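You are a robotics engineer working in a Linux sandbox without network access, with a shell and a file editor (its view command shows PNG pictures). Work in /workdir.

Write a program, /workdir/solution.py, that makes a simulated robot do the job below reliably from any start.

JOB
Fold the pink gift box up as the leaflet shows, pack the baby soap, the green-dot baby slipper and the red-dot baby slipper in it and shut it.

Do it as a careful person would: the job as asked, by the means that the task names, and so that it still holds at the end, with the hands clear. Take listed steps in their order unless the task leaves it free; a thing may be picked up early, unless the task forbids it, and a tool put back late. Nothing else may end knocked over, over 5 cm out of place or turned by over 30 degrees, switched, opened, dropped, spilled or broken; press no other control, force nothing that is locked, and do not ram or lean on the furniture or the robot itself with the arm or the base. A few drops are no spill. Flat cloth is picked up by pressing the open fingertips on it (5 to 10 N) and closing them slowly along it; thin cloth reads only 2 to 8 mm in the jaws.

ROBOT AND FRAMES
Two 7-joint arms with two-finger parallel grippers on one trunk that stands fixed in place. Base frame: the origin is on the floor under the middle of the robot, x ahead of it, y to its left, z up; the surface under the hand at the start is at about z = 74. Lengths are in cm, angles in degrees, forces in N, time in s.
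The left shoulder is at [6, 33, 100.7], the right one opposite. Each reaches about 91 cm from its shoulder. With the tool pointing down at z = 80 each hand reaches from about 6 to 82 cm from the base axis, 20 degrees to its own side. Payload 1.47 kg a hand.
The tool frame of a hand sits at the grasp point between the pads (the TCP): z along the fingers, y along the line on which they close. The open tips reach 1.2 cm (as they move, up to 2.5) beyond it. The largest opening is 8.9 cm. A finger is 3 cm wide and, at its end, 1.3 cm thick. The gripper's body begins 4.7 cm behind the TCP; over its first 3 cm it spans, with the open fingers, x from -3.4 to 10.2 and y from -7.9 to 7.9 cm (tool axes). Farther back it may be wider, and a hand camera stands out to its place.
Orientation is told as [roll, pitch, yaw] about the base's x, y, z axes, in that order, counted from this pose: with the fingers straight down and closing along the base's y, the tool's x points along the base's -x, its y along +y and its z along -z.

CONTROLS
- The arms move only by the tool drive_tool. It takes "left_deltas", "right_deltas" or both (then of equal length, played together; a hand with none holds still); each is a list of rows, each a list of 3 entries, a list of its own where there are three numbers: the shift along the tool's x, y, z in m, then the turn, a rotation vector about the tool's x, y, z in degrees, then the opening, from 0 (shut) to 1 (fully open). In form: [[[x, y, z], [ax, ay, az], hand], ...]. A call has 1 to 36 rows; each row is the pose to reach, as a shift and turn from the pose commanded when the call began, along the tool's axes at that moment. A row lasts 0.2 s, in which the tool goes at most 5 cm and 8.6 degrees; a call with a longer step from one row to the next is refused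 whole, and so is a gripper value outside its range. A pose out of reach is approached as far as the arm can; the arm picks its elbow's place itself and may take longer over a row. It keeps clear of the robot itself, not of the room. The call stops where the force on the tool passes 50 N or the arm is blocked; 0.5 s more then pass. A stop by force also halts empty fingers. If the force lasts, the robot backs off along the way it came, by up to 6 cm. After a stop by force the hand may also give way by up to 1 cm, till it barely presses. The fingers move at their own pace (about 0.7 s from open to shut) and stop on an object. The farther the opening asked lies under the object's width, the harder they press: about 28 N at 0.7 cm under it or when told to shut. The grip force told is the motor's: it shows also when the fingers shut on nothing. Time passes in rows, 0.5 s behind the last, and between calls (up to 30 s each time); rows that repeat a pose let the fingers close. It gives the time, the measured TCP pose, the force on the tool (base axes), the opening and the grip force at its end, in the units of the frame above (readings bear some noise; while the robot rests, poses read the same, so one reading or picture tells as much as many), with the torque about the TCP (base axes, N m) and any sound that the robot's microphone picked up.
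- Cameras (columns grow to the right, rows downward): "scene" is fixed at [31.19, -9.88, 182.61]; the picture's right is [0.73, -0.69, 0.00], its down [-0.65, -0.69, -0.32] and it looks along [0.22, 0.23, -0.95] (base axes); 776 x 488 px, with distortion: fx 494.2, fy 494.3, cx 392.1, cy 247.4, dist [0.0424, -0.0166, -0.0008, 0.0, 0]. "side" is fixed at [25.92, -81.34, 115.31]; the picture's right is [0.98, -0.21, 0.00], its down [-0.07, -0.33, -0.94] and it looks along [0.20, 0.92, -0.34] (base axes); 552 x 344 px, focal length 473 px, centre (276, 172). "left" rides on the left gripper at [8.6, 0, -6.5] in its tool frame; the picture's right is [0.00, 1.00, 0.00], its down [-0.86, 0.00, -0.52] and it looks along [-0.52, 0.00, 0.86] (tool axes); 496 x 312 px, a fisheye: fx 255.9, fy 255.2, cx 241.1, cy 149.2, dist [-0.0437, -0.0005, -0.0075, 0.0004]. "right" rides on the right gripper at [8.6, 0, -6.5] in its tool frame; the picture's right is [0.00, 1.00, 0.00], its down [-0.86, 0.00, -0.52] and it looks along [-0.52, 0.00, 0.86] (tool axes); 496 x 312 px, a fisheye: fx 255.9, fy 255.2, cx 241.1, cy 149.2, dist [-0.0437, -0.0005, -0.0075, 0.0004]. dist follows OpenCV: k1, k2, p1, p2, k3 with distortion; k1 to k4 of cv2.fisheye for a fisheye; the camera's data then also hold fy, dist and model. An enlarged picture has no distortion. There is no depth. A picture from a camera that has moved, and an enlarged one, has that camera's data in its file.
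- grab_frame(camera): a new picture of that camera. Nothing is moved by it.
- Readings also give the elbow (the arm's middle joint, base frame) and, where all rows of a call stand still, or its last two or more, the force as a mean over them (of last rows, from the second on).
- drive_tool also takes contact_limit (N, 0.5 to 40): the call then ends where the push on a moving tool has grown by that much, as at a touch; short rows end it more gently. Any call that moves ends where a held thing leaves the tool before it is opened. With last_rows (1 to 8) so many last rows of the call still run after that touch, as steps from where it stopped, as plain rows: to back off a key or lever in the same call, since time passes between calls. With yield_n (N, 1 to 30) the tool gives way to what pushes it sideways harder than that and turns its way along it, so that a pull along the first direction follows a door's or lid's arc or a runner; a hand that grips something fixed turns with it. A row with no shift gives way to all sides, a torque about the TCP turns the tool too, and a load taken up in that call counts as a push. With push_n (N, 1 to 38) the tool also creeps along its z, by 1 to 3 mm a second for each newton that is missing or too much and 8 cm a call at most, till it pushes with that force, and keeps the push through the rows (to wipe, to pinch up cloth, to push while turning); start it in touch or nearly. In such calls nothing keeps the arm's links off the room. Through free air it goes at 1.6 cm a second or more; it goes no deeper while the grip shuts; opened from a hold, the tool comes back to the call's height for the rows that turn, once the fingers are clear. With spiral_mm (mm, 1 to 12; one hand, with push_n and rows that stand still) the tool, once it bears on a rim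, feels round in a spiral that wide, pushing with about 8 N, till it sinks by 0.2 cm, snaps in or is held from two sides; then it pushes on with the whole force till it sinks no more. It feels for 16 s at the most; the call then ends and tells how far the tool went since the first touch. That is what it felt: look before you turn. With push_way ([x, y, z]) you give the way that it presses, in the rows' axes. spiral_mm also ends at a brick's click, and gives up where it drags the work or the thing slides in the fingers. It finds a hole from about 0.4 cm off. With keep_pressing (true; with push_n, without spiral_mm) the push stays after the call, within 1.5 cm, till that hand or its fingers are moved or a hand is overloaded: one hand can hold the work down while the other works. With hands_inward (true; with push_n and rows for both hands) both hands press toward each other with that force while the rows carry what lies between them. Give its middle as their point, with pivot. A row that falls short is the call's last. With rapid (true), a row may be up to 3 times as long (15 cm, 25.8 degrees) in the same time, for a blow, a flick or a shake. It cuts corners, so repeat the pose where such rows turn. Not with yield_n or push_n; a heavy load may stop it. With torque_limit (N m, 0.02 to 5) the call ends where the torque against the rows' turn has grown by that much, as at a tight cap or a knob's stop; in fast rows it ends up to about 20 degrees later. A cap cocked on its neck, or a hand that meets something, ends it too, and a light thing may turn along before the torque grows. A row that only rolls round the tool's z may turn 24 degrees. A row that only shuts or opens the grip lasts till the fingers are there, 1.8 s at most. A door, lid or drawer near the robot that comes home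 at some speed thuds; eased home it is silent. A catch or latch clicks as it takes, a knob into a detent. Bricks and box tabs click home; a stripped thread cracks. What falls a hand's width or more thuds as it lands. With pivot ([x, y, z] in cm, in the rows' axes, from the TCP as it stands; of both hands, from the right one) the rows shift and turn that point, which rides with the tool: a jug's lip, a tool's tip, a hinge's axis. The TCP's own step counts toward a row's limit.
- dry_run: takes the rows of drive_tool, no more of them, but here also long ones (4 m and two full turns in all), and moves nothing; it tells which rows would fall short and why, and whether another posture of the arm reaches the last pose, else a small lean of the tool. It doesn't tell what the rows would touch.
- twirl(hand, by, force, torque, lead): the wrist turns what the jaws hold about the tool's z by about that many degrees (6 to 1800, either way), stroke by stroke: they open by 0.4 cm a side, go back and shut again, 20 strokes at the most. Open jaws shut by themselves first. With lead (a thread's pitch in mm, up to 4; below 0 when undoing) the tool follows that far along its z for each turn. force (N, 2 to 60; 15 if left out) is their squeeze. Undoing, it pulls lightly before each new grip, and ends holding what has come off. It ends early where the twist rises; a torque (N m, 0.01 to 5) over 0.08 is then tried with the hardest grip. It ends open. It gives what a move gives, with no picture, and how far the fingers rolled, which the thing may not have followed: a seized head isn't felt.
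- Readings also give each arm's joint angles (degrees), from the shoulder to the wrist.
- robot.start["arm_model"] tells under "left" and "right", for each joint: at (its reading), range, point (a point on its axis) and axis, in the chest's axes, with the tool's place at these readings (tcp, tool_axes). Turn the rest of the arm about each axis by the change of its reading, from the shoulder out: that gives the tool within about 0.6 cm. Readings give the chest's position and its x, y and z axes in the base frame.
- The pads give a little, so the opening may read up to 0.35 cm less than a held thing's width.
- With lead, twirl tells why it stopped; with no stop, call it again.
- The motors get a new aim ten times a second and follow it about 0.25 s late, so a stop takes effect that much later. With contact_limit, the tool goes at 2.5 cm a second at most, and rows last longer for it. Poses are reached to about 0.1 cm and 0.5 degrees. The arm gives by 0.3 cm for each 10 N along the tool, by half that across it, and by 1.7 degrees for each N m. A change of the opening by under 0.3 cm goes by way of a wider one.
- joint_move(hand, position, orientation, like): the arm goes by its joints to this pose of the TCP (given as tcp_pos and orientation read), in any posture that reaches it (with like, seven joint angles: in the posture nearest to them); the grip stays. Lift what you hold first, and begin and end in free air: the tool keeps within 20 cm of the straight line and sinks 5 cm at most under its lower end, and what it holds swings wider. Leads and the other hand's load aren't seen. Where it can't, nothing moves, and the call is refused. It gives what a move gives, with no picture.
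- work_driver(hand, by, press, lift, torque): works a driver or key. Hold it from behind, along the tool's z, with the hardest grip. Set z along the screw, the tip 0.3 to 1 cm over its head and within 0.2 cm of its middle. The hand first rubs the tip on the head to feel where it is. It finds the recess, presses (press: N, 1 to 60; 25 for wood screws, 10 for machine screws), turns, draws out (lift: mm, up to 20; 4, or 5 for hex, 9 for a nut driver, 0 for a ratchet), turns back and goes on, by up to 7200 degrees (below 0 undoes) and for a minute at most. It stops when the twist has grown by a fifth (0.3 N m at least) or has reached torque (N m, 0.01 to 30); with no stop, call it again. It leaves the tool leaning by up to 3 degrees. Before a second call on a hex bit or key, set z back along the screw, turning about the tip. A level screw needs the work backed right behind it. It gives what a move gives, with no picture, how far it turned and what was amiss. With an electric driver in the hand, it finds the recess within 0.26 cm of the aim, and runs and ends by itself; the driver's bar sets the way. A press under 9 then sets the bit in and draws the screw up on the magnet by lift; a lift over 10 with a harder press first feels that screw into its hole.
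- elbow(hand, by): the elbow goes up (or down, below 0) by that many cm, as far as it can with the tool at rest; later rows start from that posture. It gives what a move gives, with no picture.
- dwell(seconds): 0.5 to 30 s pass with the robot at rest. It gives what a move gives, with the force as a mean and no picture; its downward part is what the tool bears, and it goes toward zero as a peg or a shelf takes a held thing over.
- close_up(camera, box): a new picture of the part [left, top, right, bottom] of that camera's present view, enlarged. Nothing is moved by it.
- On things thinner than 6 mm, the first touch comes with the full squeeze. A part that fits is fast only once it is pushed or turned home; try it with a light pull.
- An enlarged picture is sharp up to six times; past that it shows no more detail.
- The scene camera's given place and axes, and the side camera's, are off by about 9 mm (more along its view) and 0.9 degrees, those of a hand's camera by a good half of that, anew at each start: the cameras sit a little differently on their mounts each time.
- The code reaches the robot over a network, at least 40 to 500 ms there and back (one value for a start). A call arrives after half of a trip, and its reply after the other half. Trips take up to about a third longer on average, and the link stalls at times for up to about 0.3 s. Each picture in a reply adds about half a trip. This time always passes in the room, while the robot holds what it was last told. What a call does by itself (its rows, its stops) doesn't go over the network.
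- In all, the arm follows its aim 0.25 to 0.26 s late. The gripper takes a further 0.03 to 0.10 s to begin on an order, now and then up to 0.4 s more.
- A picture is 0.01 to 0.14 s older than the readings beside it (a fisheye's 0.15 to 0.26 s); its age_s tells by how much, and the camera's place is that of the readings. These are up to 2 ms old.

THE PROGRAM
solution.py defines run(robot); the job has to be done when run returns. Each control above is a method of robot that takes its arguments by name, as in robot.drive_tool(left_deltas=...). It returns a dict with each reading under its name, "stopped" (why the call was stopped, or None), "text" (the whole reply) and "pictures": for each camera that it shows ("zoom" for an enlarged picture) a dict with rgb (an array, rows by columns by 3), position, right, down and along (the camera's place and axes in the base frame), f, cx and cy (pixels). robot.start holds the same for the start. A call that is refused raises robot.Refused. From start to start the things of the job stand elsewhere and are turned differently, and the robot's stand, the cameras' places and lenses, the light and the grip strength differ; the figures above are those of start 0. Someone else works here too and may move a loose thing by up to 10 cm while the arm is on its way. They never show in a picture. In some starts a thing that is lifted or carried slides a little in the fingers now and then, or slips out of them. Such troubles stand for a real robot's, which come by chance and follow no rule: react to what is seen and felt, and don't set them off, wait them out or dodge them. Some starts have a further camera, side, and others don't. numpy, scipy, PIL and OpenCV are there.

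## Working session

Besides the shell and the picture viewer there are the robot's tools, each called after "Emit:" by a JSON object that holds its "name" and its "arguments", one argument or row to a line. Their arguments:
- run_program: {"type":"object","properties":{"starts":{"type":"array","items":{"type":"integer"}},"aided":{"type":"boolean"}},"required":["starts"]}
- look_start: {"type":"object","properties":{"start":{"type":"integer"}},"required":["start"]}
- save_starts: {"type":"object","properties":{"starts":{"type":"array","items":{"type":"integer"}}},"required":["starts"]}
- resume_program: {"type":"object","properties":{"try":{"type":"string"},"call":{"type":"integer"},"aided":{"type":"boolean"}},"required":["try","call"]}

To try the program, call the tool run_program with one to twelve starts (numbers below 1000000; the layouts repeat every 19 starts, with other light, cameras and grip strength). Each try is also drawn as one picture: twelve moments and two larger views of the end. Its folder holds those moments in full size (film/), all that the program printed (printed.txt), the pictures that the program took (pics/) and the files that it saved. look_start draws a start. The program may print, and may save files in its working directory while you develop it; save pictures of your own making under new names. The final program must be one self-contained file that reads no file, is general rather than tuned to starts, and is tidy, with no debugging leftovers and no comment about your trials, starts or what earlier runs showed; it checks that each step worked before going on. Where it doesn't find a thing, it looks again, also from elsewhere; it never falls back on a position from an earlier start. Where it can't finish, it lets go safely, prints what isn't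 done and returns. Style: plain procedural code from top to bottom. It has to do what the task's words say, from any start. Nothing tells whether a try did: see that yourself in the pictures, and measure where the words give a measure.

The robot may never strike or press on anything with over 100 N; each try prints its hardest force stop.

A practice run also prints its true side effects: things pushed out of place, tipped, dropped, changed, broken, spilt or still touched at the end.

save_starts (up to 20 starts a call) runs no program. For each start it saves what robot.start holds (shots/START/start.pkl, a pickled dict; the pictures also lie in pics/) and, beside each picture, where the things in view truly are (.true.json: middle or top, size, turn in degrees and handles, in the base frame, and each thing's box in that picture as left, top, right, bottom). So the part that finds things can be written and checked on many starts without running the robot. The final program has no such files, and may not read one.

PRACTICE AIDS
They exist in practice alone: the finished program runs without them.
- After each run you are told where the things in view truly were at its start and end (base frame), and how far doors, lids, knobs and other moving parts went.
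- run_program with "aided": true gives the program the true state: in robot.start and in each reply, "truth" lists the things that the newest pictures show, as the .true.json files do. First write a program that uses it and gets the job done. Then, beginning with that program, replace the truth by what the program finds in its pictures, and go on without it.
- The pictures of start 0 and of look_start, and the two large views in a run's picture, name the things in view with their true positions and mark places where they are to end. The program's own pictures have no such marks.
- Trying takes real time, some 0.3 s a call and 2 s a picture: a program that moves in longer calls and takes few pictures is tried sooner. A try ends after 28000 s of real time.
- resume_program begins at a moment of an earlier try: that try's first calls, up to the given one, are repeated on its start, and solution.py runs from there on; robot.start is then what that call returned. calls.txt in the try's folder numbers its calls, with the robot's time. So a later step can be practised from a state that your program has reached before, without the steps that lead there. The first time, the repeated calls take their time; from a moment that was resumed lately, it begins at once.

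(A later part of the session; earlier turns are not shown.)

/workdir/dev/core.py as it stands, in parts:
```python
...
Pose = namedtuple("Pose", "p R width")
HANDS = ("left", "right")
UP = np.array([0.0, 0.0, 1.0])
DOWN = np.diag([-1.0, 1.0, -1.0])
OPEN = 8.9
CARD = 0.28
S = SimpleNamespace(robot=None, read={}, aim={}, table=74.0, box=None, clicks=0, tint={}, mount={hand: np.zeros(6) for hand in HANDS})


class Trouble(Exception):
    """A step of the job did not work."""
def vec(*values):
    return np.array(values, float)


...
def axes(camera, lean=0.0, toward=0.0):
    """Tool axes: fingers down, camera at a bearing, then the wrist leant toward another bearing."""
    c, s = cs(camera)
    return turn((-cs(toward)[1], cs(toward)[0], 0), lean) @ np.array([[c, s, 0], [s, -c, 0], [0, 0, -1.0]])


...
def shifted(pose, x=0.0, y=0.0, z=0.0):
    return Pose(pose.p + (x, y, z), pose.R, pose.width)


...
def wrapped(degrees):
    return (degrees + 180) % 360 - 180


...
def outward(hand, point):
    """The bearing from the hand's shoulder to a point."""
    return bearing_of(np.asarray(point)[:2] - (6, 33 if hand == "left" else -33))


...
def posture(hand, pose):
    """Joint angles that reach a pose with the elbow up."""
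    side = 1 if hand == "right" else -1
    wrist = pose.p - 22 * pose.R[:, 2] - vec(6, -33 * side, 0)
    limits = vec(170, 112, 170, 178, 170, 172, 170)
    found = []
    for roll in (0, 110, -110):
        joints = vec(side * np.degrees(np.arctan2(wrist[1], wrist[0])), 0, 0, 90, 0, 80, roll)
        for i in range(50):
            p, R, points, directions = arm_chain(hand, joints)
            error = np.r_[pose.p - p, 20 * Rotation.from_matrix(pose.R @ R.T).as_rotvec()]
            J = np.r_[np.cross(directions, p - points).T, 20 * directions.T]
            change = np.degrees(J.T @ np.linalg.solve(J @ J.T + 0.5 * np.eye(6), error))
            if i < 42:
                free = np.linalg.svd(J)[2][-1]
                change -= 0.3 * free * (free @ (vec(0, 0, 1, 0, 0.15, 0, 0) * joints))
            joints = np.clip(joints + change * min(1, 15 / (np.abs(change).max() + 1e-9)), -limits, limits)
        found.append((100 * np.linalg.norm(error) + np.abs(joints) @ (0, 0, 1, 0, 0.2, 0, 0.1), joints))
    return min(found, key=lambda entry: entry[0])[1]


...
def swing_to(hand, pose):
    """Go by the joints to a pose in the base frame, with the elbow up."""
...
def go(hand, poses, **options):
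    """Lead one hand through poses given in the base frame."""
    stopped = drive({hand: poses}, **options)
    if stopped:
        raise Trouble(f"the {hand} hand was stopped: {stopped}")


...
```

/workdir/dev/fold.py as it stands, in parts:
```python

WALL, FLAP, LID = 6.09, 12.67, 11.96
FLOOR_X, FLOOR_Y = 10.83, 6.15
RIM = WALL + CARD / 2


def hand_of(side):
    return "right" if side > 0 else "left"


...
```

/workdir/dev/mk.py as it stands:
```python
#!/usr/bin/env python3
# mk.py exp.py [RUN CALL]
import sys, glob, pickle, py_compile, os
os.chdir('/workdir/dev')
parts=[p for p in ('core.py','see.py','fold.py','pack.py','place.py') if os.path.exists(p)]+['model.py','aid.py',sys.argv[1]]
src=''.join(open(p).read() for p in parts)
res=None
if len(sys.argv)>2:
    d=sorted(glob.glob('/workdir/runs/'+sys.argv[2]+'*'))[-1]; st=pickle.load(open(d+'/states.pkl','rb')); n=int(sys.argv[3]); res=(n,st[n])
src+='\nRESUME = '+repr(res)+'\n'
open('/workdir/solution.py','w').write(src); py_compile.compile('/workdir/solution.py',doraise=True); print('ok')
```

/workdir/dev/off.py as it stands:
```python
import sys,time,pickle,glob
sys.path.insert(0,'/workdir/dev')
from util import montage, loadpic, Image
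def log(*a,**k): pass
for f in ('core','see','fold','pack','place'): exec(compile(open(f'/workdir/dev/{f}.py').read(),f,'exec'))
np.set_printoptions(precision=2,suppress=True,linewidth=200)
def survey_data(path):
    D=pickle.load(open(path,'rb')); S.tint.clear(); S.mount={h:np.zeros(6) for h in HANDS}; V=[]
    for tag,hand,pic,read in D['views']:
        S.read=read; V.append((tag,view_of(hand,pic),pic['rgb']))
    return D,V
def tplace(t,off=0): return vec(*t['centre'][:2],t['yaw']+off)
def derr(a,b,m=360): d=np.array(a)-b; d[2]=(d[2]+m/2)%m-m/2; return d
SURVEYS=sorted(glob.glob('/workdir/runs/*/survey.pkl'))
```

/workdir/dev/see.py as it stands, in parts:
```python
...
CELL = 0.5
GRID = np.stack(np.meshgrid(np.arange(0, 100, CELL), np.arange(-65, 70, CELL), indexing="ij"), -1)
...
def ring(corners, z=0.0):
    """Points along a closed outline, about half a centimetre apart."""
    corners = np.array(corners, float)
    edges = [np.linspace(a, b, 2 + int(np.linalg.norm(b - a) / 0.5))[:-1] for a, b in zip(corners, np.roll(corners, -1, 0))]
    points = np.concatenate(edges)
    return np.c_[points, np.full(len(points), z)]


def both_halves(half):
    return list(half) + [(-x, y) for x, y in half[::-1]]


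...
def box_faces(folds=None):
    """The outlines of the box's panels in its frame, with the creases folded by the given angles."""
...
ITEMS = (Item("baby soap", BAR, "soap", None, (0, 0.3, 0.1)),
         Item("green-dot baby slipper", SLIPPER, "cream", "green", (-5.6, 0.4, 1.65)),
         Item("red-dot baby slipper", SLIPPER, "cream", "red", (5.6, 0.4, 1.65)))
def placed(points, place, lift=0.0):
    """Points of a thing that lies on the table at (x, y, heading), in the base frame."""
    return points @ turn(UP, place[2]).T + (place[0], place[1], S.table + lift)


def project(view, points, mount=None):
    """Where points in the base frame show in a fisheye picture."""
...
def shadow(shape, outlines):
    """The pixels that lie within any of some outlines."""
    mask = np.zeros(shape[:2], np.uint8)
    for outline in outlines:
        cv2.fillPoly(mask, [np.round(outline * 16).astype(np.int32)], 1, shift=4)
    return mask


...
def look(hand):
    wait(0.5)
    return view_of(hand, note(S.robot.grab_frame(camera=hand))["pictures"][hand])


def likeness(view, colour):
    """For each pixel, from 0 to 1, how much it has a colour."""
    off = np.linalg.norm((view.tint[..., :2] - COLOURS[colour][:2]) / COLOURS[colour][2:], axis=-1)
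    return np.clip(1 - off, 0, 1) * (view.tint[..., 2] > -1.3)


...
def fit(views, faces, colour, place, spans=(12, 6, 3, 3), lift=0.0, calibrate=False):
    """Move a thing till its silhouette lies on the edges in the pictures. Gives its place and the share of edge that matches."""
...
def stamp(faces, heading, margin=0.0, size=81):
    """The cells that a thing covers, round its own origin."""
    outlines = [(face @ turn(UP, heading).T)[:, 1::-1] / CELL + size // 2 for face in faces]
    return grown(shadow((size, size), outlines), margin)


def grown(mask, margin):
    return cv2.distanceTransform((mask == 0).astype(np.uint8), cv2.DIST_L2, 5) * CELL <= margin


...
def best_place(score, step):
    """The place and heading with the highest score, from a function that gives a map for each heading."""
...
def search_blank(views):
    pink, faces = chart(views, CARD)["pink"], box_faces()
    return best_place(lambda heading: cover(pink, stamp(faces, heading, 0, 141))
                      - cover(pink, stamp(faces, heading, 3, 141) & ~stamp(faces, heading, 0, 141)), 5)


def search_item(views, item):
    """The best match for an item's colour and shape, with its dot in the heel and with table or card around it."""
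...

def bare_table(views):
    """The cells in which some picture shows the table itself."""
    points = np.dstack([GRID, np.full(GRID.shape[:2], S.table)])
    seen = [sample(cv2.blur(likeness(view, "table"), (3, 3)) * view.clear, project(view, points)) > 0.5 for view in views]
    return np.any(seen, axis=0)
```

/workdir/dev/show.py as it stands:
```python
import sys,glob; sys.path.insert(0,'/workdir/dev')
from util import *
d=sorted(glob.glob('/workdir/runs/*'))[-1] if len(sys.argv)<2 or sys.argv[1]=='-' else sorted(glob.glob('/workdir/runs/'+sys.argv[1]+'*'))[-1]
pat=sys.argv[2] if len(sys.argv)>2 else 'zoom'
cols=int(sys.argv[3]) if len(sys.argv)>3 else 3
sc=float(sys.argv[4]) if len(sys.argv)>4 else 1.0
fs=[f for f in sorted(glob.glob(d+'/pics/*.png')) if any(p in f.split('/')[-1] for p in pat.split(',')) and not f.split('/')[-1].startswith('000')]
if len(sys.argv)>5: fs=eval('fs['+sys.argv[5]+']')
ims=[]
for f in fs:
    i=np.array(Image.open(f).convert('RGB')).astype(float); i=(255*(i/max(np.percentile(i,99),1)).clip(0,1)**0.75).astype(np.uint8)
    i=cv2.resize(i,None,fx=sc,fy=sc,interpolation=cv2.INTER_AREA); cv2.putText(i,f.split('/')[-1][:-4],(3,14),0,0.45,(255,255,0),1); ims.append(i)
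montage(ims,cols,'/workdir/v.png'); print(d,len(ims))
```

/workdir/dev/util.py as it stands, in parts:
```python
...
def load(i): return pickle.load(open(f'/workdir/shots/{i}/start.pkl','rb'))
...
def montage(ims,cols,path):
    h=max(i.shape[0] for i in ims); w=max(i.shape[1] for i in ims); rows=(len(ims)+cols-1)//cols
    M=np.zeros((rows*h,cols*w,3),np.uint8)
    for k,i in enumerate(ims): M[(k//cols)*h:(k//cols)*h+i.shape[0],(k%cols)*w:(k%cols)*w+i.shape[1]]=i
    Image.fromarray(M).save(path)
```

View /workdir/v.png

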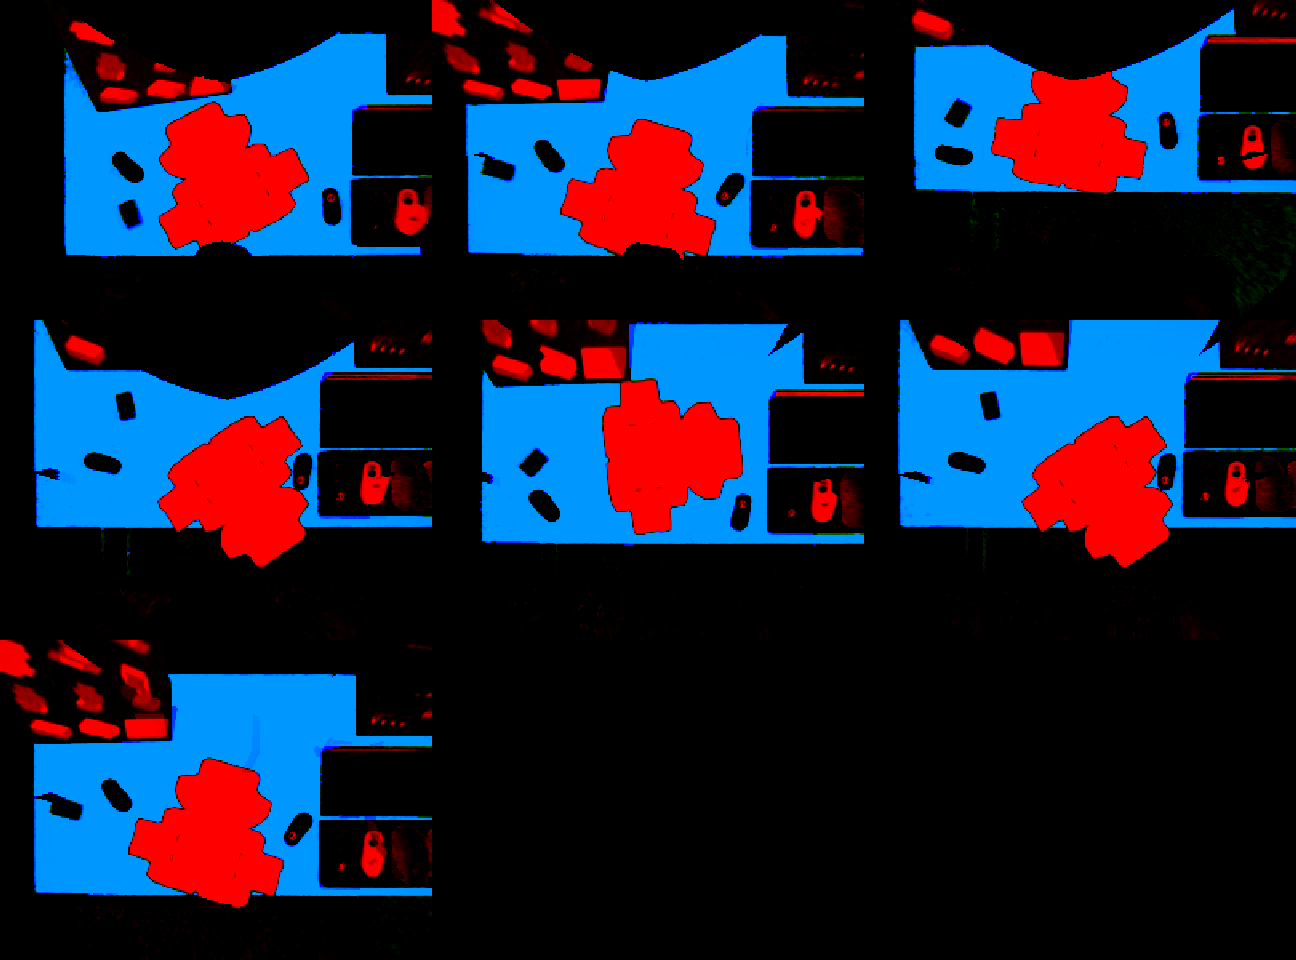

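```bash
cd /workdir/dev; cat > t9.py <<'E'
from off import *
ims=[]
it=ITEMS[0]
for p in SURVEYS[3:]:
    D,V=survey_data(p); views=[v for t,v,_ in V if len(t)==1]; tr=tplace(D['truth']['pink gift box'])
    fit(views,box_faces(),'pink',tr,calibrate=True)
    tr=tplace(D['truth'][it.name],90)
    for t,v,rgb in V:
        if t==it.name:
            pl,sc=search_item([v],it); p3,q=fit([v],it.faces,it.colour,pl,(6,3,3)); print(derr(pl,tr,180),derr(p3,tr,180),q, fit([v],it.faces,it.colour,tr,(6,3,3))[1])
            c=project(v,placed(np.array([[0,0,1.2]]),tr))[0].astype(int); sl=(slice(max(0,c[1]-70),c[1]+70),slice(c[0]-55,c[0]+55))
            g=lambda a: np.dstack([(255*a.clip(0,1)).astype(np.uint8)]*3)
            o=rgb.copy()
            for f in it.faces: cv2.polylines(o,[project(v,placed(f,p3)).round().astype(np.int32)],True,(255,0,0))
            for im in (o,g(likeness(v,'soap')),g(2*likeness(v,'soap')-0.5),g(v.clear*1.0)):
                ims.append(cv2.resize(im[sl],None,fx=2,fy=2))
montage(ims,4,'/workdir/v.png')
E
python3 t9.py
```

```text
[-0.1 -0.2 -3. ] [-0.16 -0.18 -0.06] 0.9298245614035088 0.9285714285714286
[-0.5  0.5  2. ] [-0.03  0.14 -0.32] 0.4925373134328358 0.9487179487179487
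[-1.6 -0.2 -3. ] [-1.44 -0.38 -1.19] 0.5076923076923077 0.9473684210526315
[ 0.2  0.6 -6. ] [ 0.1  -0.   -0.76] 0.9473684210526315 0.9487179487179487
```

View /workdir/v.png

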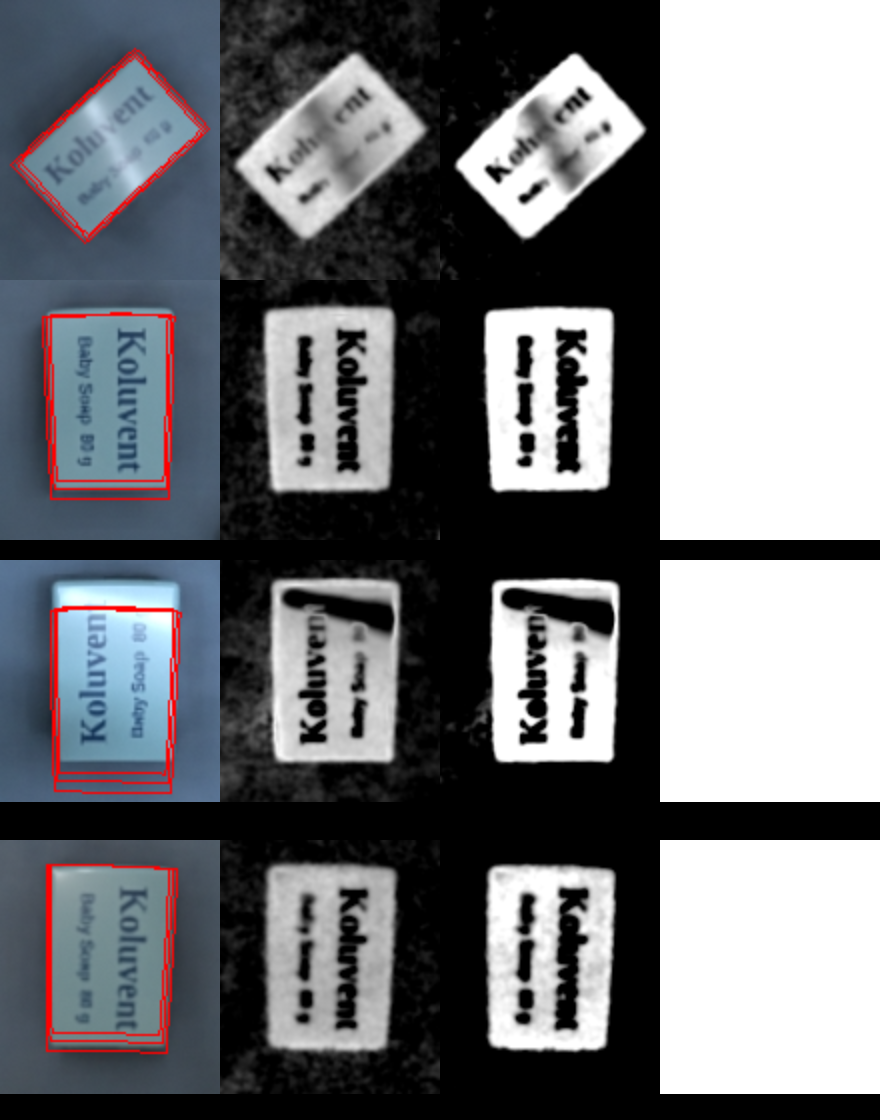

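```bash
cd /workdir/dev; python3 - <<'E'
from util import *
import numpy as np
for i in list(range(19))+list(range(40,46)):
    s=load(i); print(i,np.round(s['left_tcp_pos']).astype(int),np.round(s['left_orientation']).astype(int),np.round(s['right_tcp_pos']).astype(int),np.round(s['right_orientation']).astype(int),np.round(s['chest position'],1),'side' in s['pictures'], end=' | ' if i%2==0 else '\n')
E
```

```text
0 [ 45  29 101] [0 0 0] [ 39  -7 106] [0 0 0] [  0.   -0.  100.7] True | 1 [ 42  20 102] [0 0 0] [ 41 -21 106] [0 0 0] [ -0.   -0.  100.7] True
2 [ 51  42 101] [0 0 0] [ 39  -7 107] [0 0 0] [ -0.    0.  100.7] True | 3 [ 39  25 107] [0 0 0] [ 45 -12  97] [0 0 0] [ -0.   -0.  100.7] True
4 [55 22 98] [0 0 0] [ 43 -16 104] [0 0 0] [  0.   -0.  100.7] True | 5 [44 30 99] [0 0 0] [ 45  -8 104] [0 0 0] [ -0.    0.  100.7] True
6 [45 28 98] [0 0 0] [ 46  -7 100] [0 0 0] [ -0.    0.  100.7] True | 7 [ 41  22 108] [0 0 0] [ 45 -11  98] [0 0 0] [  0.    0.  100.7] True
8 [ 44  15 101] [0 0 0] [ 41 -21 105] [0 0 0] [  0.    0.  100.7] True | 9 [ 42  20 102] [0 0 0] [ 37 -11 107] [0 0 0] [ -0.    0.  100.7] True
10 [ 42  33 101] [0 0 0] [ 46  -7 103] [0 0 0] [ -0.   -0.  100.7] True | 11 [ 45  40 102] [0 0 0] [ 46  -4 104] [0 0 0] [  0.   -0.  100.7] True
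12 [ 40  23 103] [0 0 0] [ 45 -12 101] [0 0 0] [  0.    0.  100.7] True | 13 [ 47  26 100] [0 0 0] [ 59 -22  99] [0 0 0] [  0.   -0.  100.7] True
14 [44 22 99] [0 0 0] [ 44 -16 105] [0 0 0] [ -0.    0.  100.7] True | 15 [ 43  17 105] [0 0 0] [ 43 -16 105] [0 0 0] [ -0.   -0.  100.7] True
16 [ 40  23 105] [0 0 0] [ 45 -12 105] [0 0 0] [ -0.   -0.  100.7] True | 17 [ 38  27 106] [0 0 0] [ 51  -1 103] [0 0 0] [ -0.    0.  100.7] True
18 [ 44  34 107] [0 0 0] [ 46  -4 103] [0 0 0] [  0.   -0.  100.7] True | 40 [ 39  25 106] [0 0 0] [ 45 -12 103] [0 0 0] [  0.   -0.  100.7] True | 41 [ 44  30 101] [0 0 0] [ 44 -13  98] [0 0 0] [ -0.   -0.  100.7] True
42 [45 20 98] [0 0 0] [ 57 -26 100] [0 0 0] [  0.   -0.  100.7] True | 43 [ 46  27 101] [0 0 0] [ 38  -7 106] [0 0 0] [  0.    0.  100.7] True
44 [ 36  29 108] [0 0 0] [ 45 -10 102] [0 0 0] [ -0.    0.  100.7] True | 45 [50 29 99] [0 0 0] [ 43 -17 101] [0 0 0] [ -0.   -0.  100.7] True
```

```bash
cd /workdir/dev; cat > plan.py <<'E'


LOOKOUTS = ((55, 23, 48, 20), (48, 14, 44, 90), (42, 18, 42, 165))
BLANK = box_faces()
HAND_ROOM = [ring([(-25, -15), (25, -15), (30, -8), (30, 8), (25, 15), (25, 22), (19, 22), (14, 17), (-14, 17), (-25, 15), (-30, 8), (-30, -8)])]
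ARM_ROOM = [ring(both_halves([(42, -8), (42, 8)]))]
FINGER_ROOM = [ring(both_halves([(5.2, -2), (5.2, 2)]))]


def overviews():
    """Pictures of the table from above, again and again from one more pair of places."""
    views = []
    for hand in HANDS:
        go(hand, [shifted(S.aim[hand], z=max(0, S.table + 30 - S.aim[hand].p[2]))._replace(width=OPEN)])
    for x, y, height, bearing in LOOKOUTS * 2:
        for side in (1, -1):
            R = axes(side * bearing, 25, side * bearing + 180)
            swing_to(hand_of(side), Pose(vec(x, -side * y, S.table + height) - R @ vec(8.6, 0, -6.5), R, OPEN))
        views = views[-4:] + [look(hand) for hand in HANDS]
        yield views


def survey(first=False):
    """Find the blank and the items. The first survey also calibrates the cameras and maps the table."""
    for views in overviews():
        if first and len(views) < 2 * len(LOOKOUTS):
            continue
        S.box, match = fit(views, BLANK, "pink", search_blank(views)[0], calibrate=first)
        if match > 0.75 and all(find_item(views, item) for item in ITEMS):
            return map_table(views) if first else None
    raise Trouble("the blank, the soap and the two slippers were not all found")


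def footprint(faces, place):
    return shadow(GRID.shape, [(placed(face, place)[:, 1::-1] - GRID[0, 0, ::-1]) / CELL for face in faces]) > 0


def item_cells(items):
    return np.any([footprint(item.faces, S.places[item.name]) for item in items], axis=0)


def gaps(taken):
    """For each cell, how far it is from the cells that are taken; among them it is below zero."""
    outside, inside = (cv2.distanceTransform(mask.astype(np.uint8), cv2.DIST_L2, 5) for mask in (~taken, taken))
    return (outside - inside) * CELL


def map_table(views):
    """Note the table's front edge and how far each cell is from the things that are to stay where they are."""
    bare = grown(gaps(~bare_table(views)) > 1, 1)
    S.edge = CELL * np.percentile(bare.argmax(0)[bare.any(0)], 25)
    free = bare | grown(footprint(BLANK, S.box), 0.5) | grown(item_cells(ITEMS), 1.5) | (GRID[..., 0] < S.edge + 1)
    S.room = gaps(~grown(free, 1.5) | (GRID[..., 0] < 14)) - 1.5


def least_gap(distances, faces, heading):
    """For each place on the map, the least of a map of distances under a thing that is set down there."""
    return cv2.erode(distances, stamp(faces, heading, 0, 181).astype(np.uint8))


def away_from(place):
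    return np.linalg.norm(GRID - place[:2], axis=-1)


def cheapest(cost):
    return GRID[np.unravel_index(cost.argmin(), cost.shape)]


def crowding(faces, heading):
    """The cost of each place for a thing: high near what has to stay, lower near the items, which can be moved."""
    return 3 * np.maximum(3 - least_gap(S.room, faces, heading), 0) + np.clip(2.5 - least_gap(gaps(item_cells(ITEMS)), faces, heading), 0, 2.5)


def plan_station():
    """The place where the box is folded and packed, with room for the hands and the arms."""
    x = GRID[..., 0]
    cost = crowding(HAND_ROOM, -90) + np.maximum(-least_gap(S.room, ARM_ROOM, -90), 0) + 0.3 * away_from((48, 4))
    return (*cheapest(cost + 100 * ((x < S.edge + 10) | (x < 45))), -90)


def plan_outset(station):
    """The place where the flat blank lies for its first fold."""
    cost = crowding(BLANK, -90) + 0.3 * away_from((42, station[1]))
    return (*cheapest(cost + 100 * (GRID[..., 0] < max(S.edge + 8.5, 35))), -90)


def plan_way(goal):
    """Places for the blank, in short steps from where it lies to a goal, that keep it clear of things and on the table."""
    swing = wrapped(goal[2] - S.box[2])
    headings = S.box[2] + swing * np.r_[np.zeros(8), np.linspace(0, 1, 2 + int(abs(swing) / 5)), np.ones(8)]
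    costs = {heading: crowding(BLANK, heading) + 0.15 * np.maximum(S.edge - least_gap(GRID[..., 0], BLANK, heading), 0) for heading in set(headings)}
    totals = [100 * away_from(S.box)]
    for heading, point in zip(headings, np.linspace(S.box[:2], goal[:2], len(headings))):
        totals.append(cv2.erode(totals[-1], np.ones((5, 5), np.uint8)) + costs[heading] + 0.04 * away_from(point))
    way = [(*goal[:2], headings[-1])]
    for heading, total in zip(headings[::-1], totals[:0:-1]):
        way.append((*cheapest(total + 1e4 * (away_from(way[-1]) > 1.5)), heading))
    return np.array([S.box] + way[::-1])


def plan_parking(item, hand, needed):
    """A place on the table for an item, outside the cells that are needed, where the hand can set it down and take it up again."""
    others = gaps(item_cells([other for other in ITEMS if other is not item]))
    spare = np.minimum(gaps(needed), GRID[..., 0] - S.edge).astype(np.float32)
    stretch = away_from(SHOULDERS[hand])
    cost = 0.04 * away_from(S.places[item.name]) + np.maximum(stretch - 66, 0) + np.maximum(28 - stretch, 0)

    def score(heading):
        fixed, loose = (least_gap(distances, item.faces + FINGER_ROOM, heading) for distances in (S.room, others))
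        return -(cost + 3 * np.maximum(3 - least_gap(spare, item.faces, heading), 0) + 3 * np.maximum(1.5 - np.minimum(fixed, loose - 1.5), 0)
                 + 0.4 * np.maximum(7 - fixed, 0))

    return best_place(score, 30)[0]
E
python3 - <<'E'
s=open('/workdir/dev/core.py').read()
s=s.replace('''UP = np.array''','''SHOULDERS = {"left": (6, 33), "right": (6, -33)}
UP = np.array''',1)
s=s.replace('''(6, 33 if hand == "left" else -33))''','''SHOULDERS[hand])''')
s=s.replace("vec(6, -33 * side, 0)","vec(*SHOULDERS[hand], 0)")
s=s.replace("box=None, clicks=0,","box=None, places={}, edge=None, room=None, clicks=0,")
s=s.replace('''CARD = 0.28
''','''CARD = 0.28
WALL, FLAP, LID = 6.09, 12.67, 11.96
FLOOR_X, FLOOR_Y = 10.83, 6.15
RIM = WALL + CARD / 2
''')
open('/workdir/dev/core.py','w').write(s)
s=open('/workdir/dev/fold.py').read()
s=s.replace('''WALL, FLAP, LID = 6.09, 12.67, 11.96
FLOOR_X, FLOOR_Y = 10.83, 6.15
RIM = WALL + CARD / 2


''','')
open('/workdir/dev/fold.py','w').write(s)
s=open('/workdir/dev/see.py').read()
s=s.replace('''def bare_table''','''def find_item(views, item):
    """Note where an item lies, if the pictures show it clearly."""
    place, score = search_item(views, item)
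    place, match = fit(views, item.faces, item.colour, place, (10, 8, 6, 3, 3))
    if score > 0.33 and match > 0.55:
        S.places[item.name] = place
    return score > 0.33 and match > 0.55


def bare_table''')
open('/workdir/dev/see.py','w').write(s)
for f in ('off.py','mk.py'):
    s=open('/workdir/dev/'+f).read()
    s=s.replace("'see','fold'","'see','plan','fold'").replace("'see.py','fold.py'","'see.py','plan.py','fold.py'")
    open('/workdir/dev/'+f,'w').write(s)
E
cat > t10.py <<'E'
from off import *
ims=[]
sel=SURVEYS if len(sys.argv)<2 else [p for p in SURVEYS if any(a in p for a in sys.argv[1:])]
for p in sel:
    D,V=survey_data(p); views=[v for t,v,_ in V if len(t)==1][:6]
    S.box,q=fit(views,BLANK,'pink',tplace(D['truth']['pink gift box']),calibrate=True)
    ok=[find_item(views,it) for it in ITEMS]
    t0=time.time(); map_table(views); st=plan_station(); out=plan_outset(st); way=plan_way(out); t1=time.time()
    needed=np.any([footprint(BLANK,pl) for pl in way]+[footprint(HAND_ROOM,st)],axis=0)
    im=np.dstack([needed*120,(S.room>0)*90+(GRID[...,0]>S.edge)*40,item_cells(ITEMS)*255]).astype(np.uint8)
    im[footprint(BLANK,S.box),0]=200
    msg=''
    for it in ITEMS:
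        g=gaps(needed)[item_cells([it])].min()
        if g<1.2:
            hand='left' if S.places[it.name][1]>0 else 'right'
            pk=plan_parking(it,hand,needed); S.places[it.name]=pk; im[item_cells([it])]=(255,255,0)
            msg+=f" {it.name[:5]} {g:.1f}->{np.round(pk,1)} gap {gaps(needed)[item_cells([it])].min():.1f} fix {S.room[item_cells([it])].min():.1f}"
    fix=min(S.room[footprint(BLANK,pl)].min() for pl in way[4:])
    print(p[14:25],all(ok),S.edge,np.round(st[:2],1),np.round(out[:2],1),f"fix {fix:.1f} {S.room[footprint(HAND_ROOM,st)].min():.1f}",msg,round(t1-t0,1))
    for faces,pl,c in ((HAND_ROOM,st,(255,255,255)),(BLANK,out,(0,255,255))):
        m=footprint(faces,pl); im[m&(gaps(~m)<=0.5)]=c
    for w in way: im[int(w[0]/CELL),int((w[1]+65)/CELL)]=(0,0,0)
    ims.append(cv2.resize(im[::-1,::-1],None,fx=1.4,fy=1.4,interpolation=0))
montage(ims,4,'/workdir/v.png')
E
python3 t10.py
```

```text
056_start12 True 20.0 [47.5  4. ] [36. -1.] fix 3.0 3.1  baby  -4.7->[ 34.   37.5 120. ] gap 3.2 fix 8.5 green -9.5->[50.5 39.5 90. ] gap 3.0 fix 8.0 1.5
056_start17 True 20.0 [48.  12.5] [36.  10.5] fix 3.0 3.0  green -14.5->[ 35.5  46.5 120. ] gap 3.2 fix 8.5 1.4
056_start2/ True 40.0 [50.   7.5] [48.5  2. ] fix 2.1 6.8  green -2.0->[51.5 43.  90. ] gap 3.0 fix 8.7 red-d -0.5->[ 69.5 -23.5  90. ] gap 3.2 fix 7.6 1.2
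056_start3/ True 35.5 [48.  13.5] [44. 13.] fix 3.0 6.1  green -11.3->[61. 47. 60.] gap 3.2 fix 8.5 red-d 0.5->[ 72.  -23.5 120. ] gap 2.9 fix 3.0 5.4
066_start19 True 30.0 [48.  7.] [42.  4.] fix 3.0 12.0  baby  -3.5->[59. 42. 60.] gap 3.2 fix 8.4 green -6.3->[42.  42.5 90. ] gap 3.0 fix 8.3 red-d 1.0->[ 39.5 -28.5  90. ] gap 3.0 fix 4.0 3.1
066_start22 True 35.0 [48. 13.] [43.5 13. ] fix 3.0 12.0  green -11.0->[61.  46.5 60. ] gap 3.2 fix 9.0 red-d 0.5->[ 78.5 -24.  150. ] gap 3.2 fix 1.6 5.1
066_start36 True 20.0 [48.  12.5] [36.  10.5] fix 3.0 3.5  green -14.5->[ 36.  47. 120.] gap 3.3 fix 8.5 1.1
```

View /workdir/v.png

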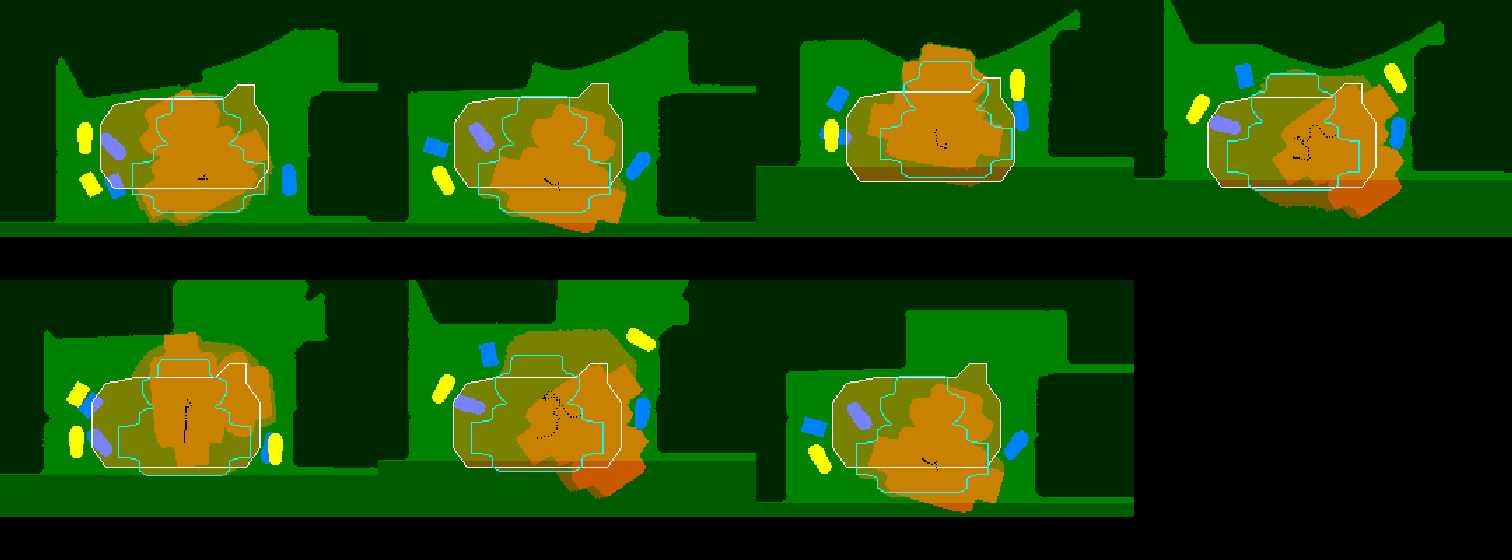

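```bash
cd /workdir; ls runs/063*/pics | tr '\n' ' '; python3 dev/show.py 063 left,right 4 0.75
```

```text
219_zoom.json 219_zoom.png 220_scene.json 220_scene.png 221_zoom.json 221_zoom.png 223_left.json 223_left.png 227_left.json 227_left.png 230_left.json 230_left.png 234_side.json 234_side.png 235_zoom.json 235_zoom.png 238_left.json 238_left.png 242_zoom.json 242_zoom.png 244_left.json 244_left.png 249_left.json 249_left.png 252_left.json 252_left.png 255_zoom.json 255_zoom.png 258_left.json 258_left.png 263_zoom.json 263_zoom.png 265_right.json 265_right.png 269_right.json 269_right.png 272_right.json 272_right.png 276_zoom.json 276_zoom.png 279_right.json 279_right.png 283_zoom.json 283_zoom.png 290_zoom.json 290_zoom.png 296_zoom.json 296_zoom.png 299_zoom.json 299_zoom.png 306_zoom.json 306_zoom.png 316_zoom.json 316_zoom.png 323_zoom.json 323_zoom.png 328_zoom.json 328_zoom.png 329_zoom.json 329_zoom.png /workdir/runs/063_start10 12
```

View /workdir/v.png

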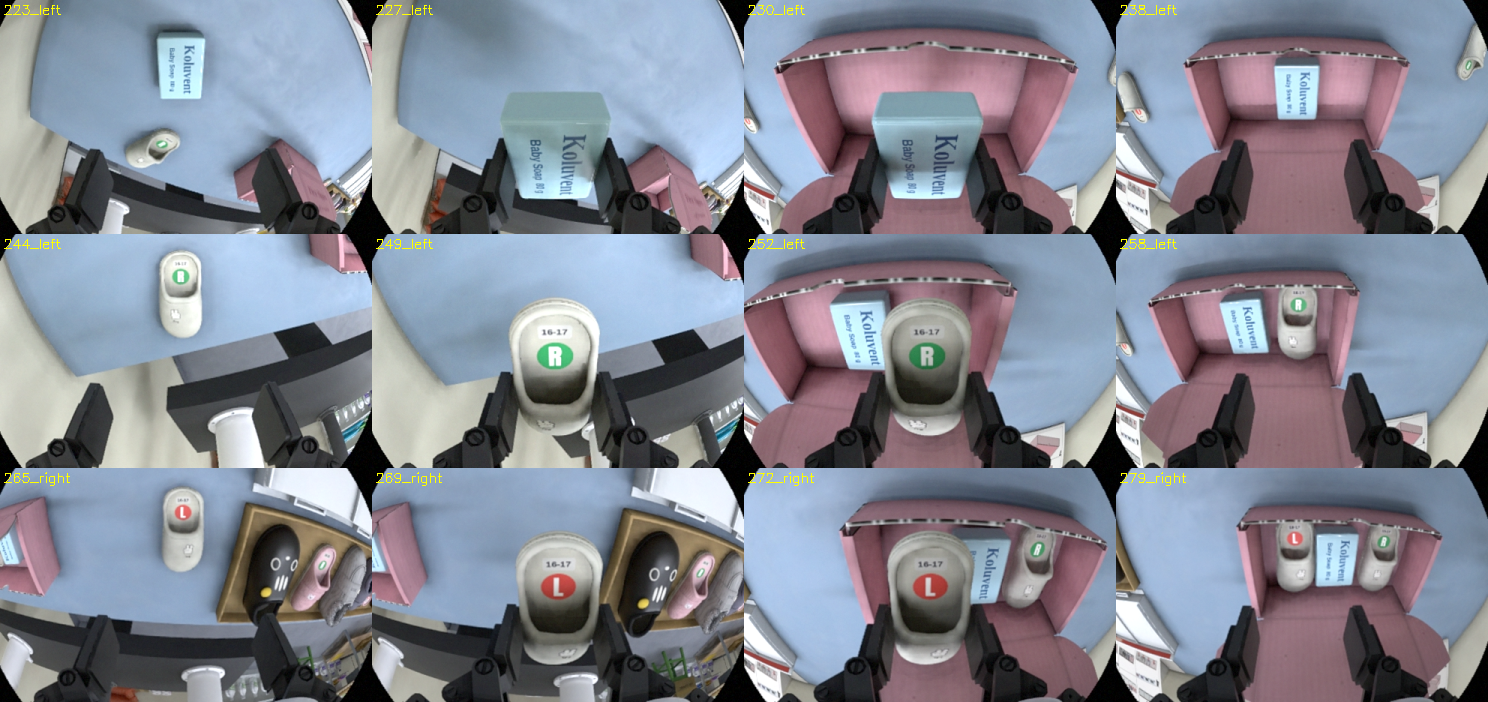

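```bash
cd /workdir; grep -h "^#" runs/062*/printed.txt runs/063*/printed.txt runs/065*/printed.txt | cut -c1-230 | head -60
```

```text
#124 low t=340 L[-7.72 6.13 14.06][-0.3 0.6 6.7] R[8.24 -1.7 2.69][0.1 -0. -0.1] box[-0. -0.1 0.1] 0/0 back=89 front=84 Lbear=86 Lfear=83 Linner=1 Louter=47 Ltop=1 lid=1 Rbear=90 Rfear=90 Rinner=52 Rwing=1 Router=90 Rtop=80
#126 pinch t=347 L[-7.71 6.11 14.07][-1.1 -0.2 6.5] R[10.47 -1.69 1.91][-1.2 2.5 2.4] box[-0. -0.2 0.1] -1/0 back=89 front=85 Lbear=86 Lfear=83 Linner=1 Louter=47 Ltop=1 lid=1 Rbear=90 Rfear=90 Rinner=110 Rwing=1 Router=90 Rtop=70
#129 drag t=351 L[-7.71 6.08 14.06][-1. -0.2 5.9] R[10.46 -1.68 1.57][2.2 -1.9 24. ] box[-0. -0.2 0.1] 0/0 back=89 front=85 Lbear=86 Lfear=83 Linner=1 Louter=47 Ltop=1 lid=1 Rbear=90 Rfear=90 Rinner=100 Rwing=1 Router=90 Rtop=80
#141 rolled t=371 L[-7.66 6.1 14.07][-0.8 -0.1 6.4] R[22.03 -2.01 17.03][0.1 -0.1 0.1] box[-0. -0.2 0.2] 0/0 back=89 front=85 Lbear=86 Lfear=83 Linner=1 Louter=47 Ltop=1 lid=1 Rbear=90 Rfear=90 Rinner=92 Rwing=1 Router=90 Rtop=87
#153 low t=401 L[-8.26 -1.66 2.61][0.9 -0.3 0.5] R[7.57 6.03 14.14][0.3 0.4 5.4] box[-0. -0.2 0.2] 0/0 back=89 front=85 Lbear=90 Lfear=90 Linner=38 Louter=89 Ltop=94 lid=1 Rbear=90 Rfear=90 Rinner=92 Router=90 Rtop=87
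#155 pinch t=407 L[-10.48 -1.7 1.86][-1.2 0.9 4. ] R[7.56 6.01 14.13][0.3 -0.4 5.8] box[-0. -0.3 0.1] 0/0 back=89 front=86 Lbear=90 Lfear=90 Linner=109 Louter=90 Ltop=71 lid=1 Rbear=90 Rfear=90 Rinner=92 Router=90 Rtop=87
#158 drag t=411 L[-10.49 -1.69 1.72][-1.5 -3.3 29.7] R[7.57 5.99 14.12][0.1 0.5 5.4] box[-0. -0.3 0.1] 0/0 back=89 front=86 Lbear=90 Lfear=90 Linner=100 Louter=90 Ltop=81 lid=1 Rbear=90 Rfear=90 Rinner=92 Router=90 Rtop=87
#170 rolled t=431 L[-22.04 -2.02 17. ][0. -0. -0.2] R[7.49 5.98 14.12][-0.5 -0.2 6. ] box[-0.1 -0.3 0.2] 0/0 back=89 front=86 Lbear=90 Lfear=90 Linner=92 Louter=90 Ltop=88 lid=1 Rbear=90 Rfear=90 Rinner=92 Router=90 Rtop=87
#177 folded t=440 L[-22.04 -2. 16.99][-0. 0.1 -0.2] R[21.99 -1.98 16.99][-0.1 -0. -0. ] box[-0.1 -0.3 0.1] 0/0 back=89 front=86 Lbear=90 Lfear=90 Linner=91 Louter=90 Ltop=88 lid=1 Rbear=90 Rfear=90 Rinner=92 Router=90 Rtop=87
#179 start t=440 L[-21.99 -2.04 17.04][-0.4 -0.5 -0.5] R[22.01 -1.99 17.02][-0.2 0.1 0.4] box[-0.1 -0.3 0.1] 0/0 back=89 front=86 Lbear=90 Lfear=90 Linner=91 Louter=90 Ltop=88 lid=1 Rbear=90 Rfear=90 Rinner=93 Router=90 Rtop=86
#192 down t=468 L[0. 0.3 1.43][0.2 -0.5 -0.5] R[22.11 -1.69 17.01][-0.4 -0.6 -1.1] box[0. 0. 0.1] 0/0 back=89 front=86 Lbear=90 Lfear=90 Linner=91 Louter=90 Ltop=88 lid=1 Rbear=90 Rfear=90 Rinner=93 Router=90 Rtop=86
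#199 placed t=485 L[-22.04 -2.01 16.97][-0.2 -0. 0. ] R[22.11 -1.69 17.01][0.1 0. 0. ] box[0. 0. 0.1] 0/0 back=89 front=86 Lbear=90 Lfear=90 Linner=91 Louter=90 Ltop=88 lid=1 Rbear=90 Rfear=90 Rinner=93 Router=90 Rtop=86
#211 down t=511 L[-5.63 0.28 2.69][-0.5 -0.4 0.2] R[22.11 -1.69 17.01][-1.1 -0.2 -0.2] box[0.1 -0. 0.1] 0/0 back=89 front=86 Lbear=90 Lfear=90 Linner=91 Louter=90 Ltop=88 lid=1 Rbear=90 Rfear=90 Rinner=93 Router=90 Rtop=86
#218 placed t=526 L[-22. -2.02 17.02][-0.1 -0. -0. ] R[22.11 -1.69 17.01][0.3 -0.5 -0. ] box[-0.1 0. 0.1] 0/0 back=89 front=86 Lbear=90 Lfear=90 Linner=91 Louter=90 Ltop=88 lid=1 Rbear=90 Rfear=90 Rinner=93 Router=90 Rtop=86
#230 down t=552 L[-21.9 -2.02 17.03][0.3 -0.1 -0.7] R[5.68 0.45 2.91][0.5 0.1 1.1] box[0. 0.1 0.1] 0/0 back=89 front=86 Lbear=90 Lfear=90 Linner=91 Louter=90 Ltop=88 lid=1 Rbear=90 Rfear=90 Rinner=93 Router=90 Rtop=86
#237 placed t=566 L[-21.9 -2.02 17.03][-0.1 -0.2 -0.2] R[21.94 -2.01 16.98][-0.1 -0.3 -0. ] box[0.1 0.1 0.1] 0/0 back=89 front=86 Lbear=90 Lfear=90 Linner=91 Louter=90 Ltop=88 lid=1 Rbear=90 Rfear=90 Rinner=93 Router=90 Rtop=86
#243 tuck t=586 L[-7.7 6.35 14.23][-0.3 3.3 5.8] R[-3.77 2.87 16.23][5.4 -4.9 15.1] box[0. 0. 0.4] 1/2 back=89 front=86 Lbear=90 Lfear=90 Linner=91 Louter=90 Ltop=88 lid=5 Rbear=90 Rfear=90 Rinner=93 Router=90 Rtop=86 tuck=129
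#249 tuck rest t=600 L[-7.73 6.21 14.23][-1.6 -1.1 8.4] R[21.98 -1.95 17.01][-0.1 -0.2 -0. ] box[0. 0.1 0.2] 1/0 back=89 front=86 Lbear=90 Lfear=90 Linner=91 Louter=90 Ltop=88 lid=2 Rbear=90 Rfear=90 Rinner=93 Router=90 Rtop=86 tu
#252 wing t=610 L[-7.66 6.2 14.21][-0.3 0. 9.2] R[7.45 3. 9.85][2.2 -0.9 -0.5] box[0. 0. 0.2] 0/0 back=89 front=86 Lbear=90 Lfear=90 Linner=91 Louter=90 Ltop=88 lid=1 Rbear=90 Rfear=90 Rinner=93 Rwing=141 Router=90 Rtop=86 tuck=76
#258 wing rest t=623 L[-7.67 6.2 14.21][-0.6 -0.1 8.2] R[21.99 -2.02 17.02][0.1 0.1 0.2] box[0. 0. 0.2] 0/0 back=89 front=86 Lbear=90 Lfear=90 Linner=91 Louter=90 Ltop=88 lid=2 Rbear=90 Rfear=90 Rinner=93 Rwing=82 Router=90 Rtop=8
#268 wing t=648 L[-6.91 3.36 9.77][-2.3 0. -0.2] R[5.66 -6.02 3.26][0.1 0.3 4.6] box[0.3 0.2 0.1] -1/0 back=89 front=90 Lbear=90 Lfear=90 Linner=91 Lwing=147 Louter=90 Ltop=88 lid=1 Rbear=90 Rfear=90 Rinner=93 Rwing=82 Router=90 R
#274 wing rest t=661 L[-22.03 -2. 16.97][0.2 -0.2 0.3] R[5.54 -6.11 3.25][0.3 -0.3 3.6] box[0.1 0.1 0.2] 0/0 back=91 front=90 Lbear=90 Lfear=90 Linner=91 Lwing=86 Louter=90 Ltop=88 lid=-1 Rbear=90 Rfear=90 Rinner=93 Rwing=82 Route
#280 step6 t=669 L[-22.02 -2. 16.96][-0. -0.1 0.1] R[22.03 -2.01 17.03][-0.2 -0.2 -0.2] box[0.1 0.1 0.1] 0/0 back=91 front=90 Lbear=90 Lfear=90 Linner=91 Lwing=86 Louter=90 Ltop=88 lid=-1 Rbear=90 Rfear=90 Rinner=93 Rwing=82 Route
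#285 cage t=683 L[-22.08 -2.11 16.99][0.3 0.1 0.3] R[1.92 -2.98 8.3 ][-1.6 -1.3 3.5] box[0. 0.3 0.1] 0/0 back=91 front=90 Lbear=90 Lfear=90 Linner=91 Lwing=88 Louter=90 Ltop=88 lid=67 Rbear=90 Rfear=90 Rinner=93 Rwing=88 Router=90
#287 open t=688 L[-22.08 -2.1 16.99][-0.1 0. 0.6] R[2.02 -6.66 7.68][0. 0.1 2.7] box[0.1 -0.9 0.1] -2/0 back=91 front=90 Lbear=90 Lfear=90 Linner=91 Lwing=88 Louter=90 Ltop=88 lid=72 Rbear=90 Rfear=90 Rinner=93 Rwing=88 Router=90 
#289 a84 t=691 L[-22.08 -2.1 16.98][0.3 -0.1 0.1] R[2.04 -7. 6.67][-0.8 -0.4 2.1] box[0.1 -0.9 0.1] -2/0 back=91 front=90 Lbear=90 Lfear=90 Linner=91 Lwing=89 Louter=90 Ltop=88 lid=81 Rbear=90 Rfear=90 Rinner=93 Rwing=89 Router=90
#291 a90 t=693 L[-22.08 -2.1 16.98][-0.4 -0.1 0.2] R[2.04 -7.06 5.73][0.1 -0.5 2.7] box[0.1 -0.9 0.1] -2/0 back=91 front=89 Lbear=90 Lfear=90 Linner=91 Lwing=89 Louter=90 Ltop=88 lid=88 Rbear=90 Rfear=90 Rinner=93 Rwing=89 Router=
#293 a92 t=695 L[-22.08 -2.1 16.98][-0.1 0.1 -0.2] R[2.07 -7.08 5.38][-0.9 0.1 2.3] box[0.1 -0.9 0.1] -2/0 back=91 front=89 Lbear=90 Lfear=90 Linner=91 Lwing=89 Louter=90 Ltop=88 lid=90 Rbear=90 Rfear=90 Rinner=93 Rwing=89 Router=
#295 a94 t=697 L[-22.08 -2.11 16.99][0.4 0.2 0. ] R[2.09 -6.86 5.21][1.1 0.8 6.2] box[0.1 -0.9 0.1] -2/0 back=91 front=89 Lbear=90 Lfear=90 Linner=91 Lwing=89 Louter=90 Ltop=88 lid=91 Rbear=90 Rfear=90 Rinner=93 Rwing=89 Router=90
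#297 up t=700 L[-22.08 -2.1 16.98][-0.4 0.4 -0.6] R[1.91 -7.04 14.39][0.6 -0.6 -0.8] box[0.1 -0.9 0.1] -2/0 back=91 front=89 Lbear=90 Lfear=90 Linner=91 Lwing=89 Louter=90 Ltop=88 lid=91 Rbear=90 Rfear=90 Rinner=93 Rwing=89 Router
#304 end t=728 L[-22.08 -2.1 16.98][-0. 0. -0.] R[22.01 -2.01 16.96][-0. -0.1 0. ] box[0.1 -0.9 0.1] -2/0 back=91 front=89 Lbear=90 Lfear=90 Linner=91 Lwing=89 Louter=90 Ltop=88 lid=91 Rbear=90 Rfear=90 Rinner=93 Rwing=89 Router=9
```

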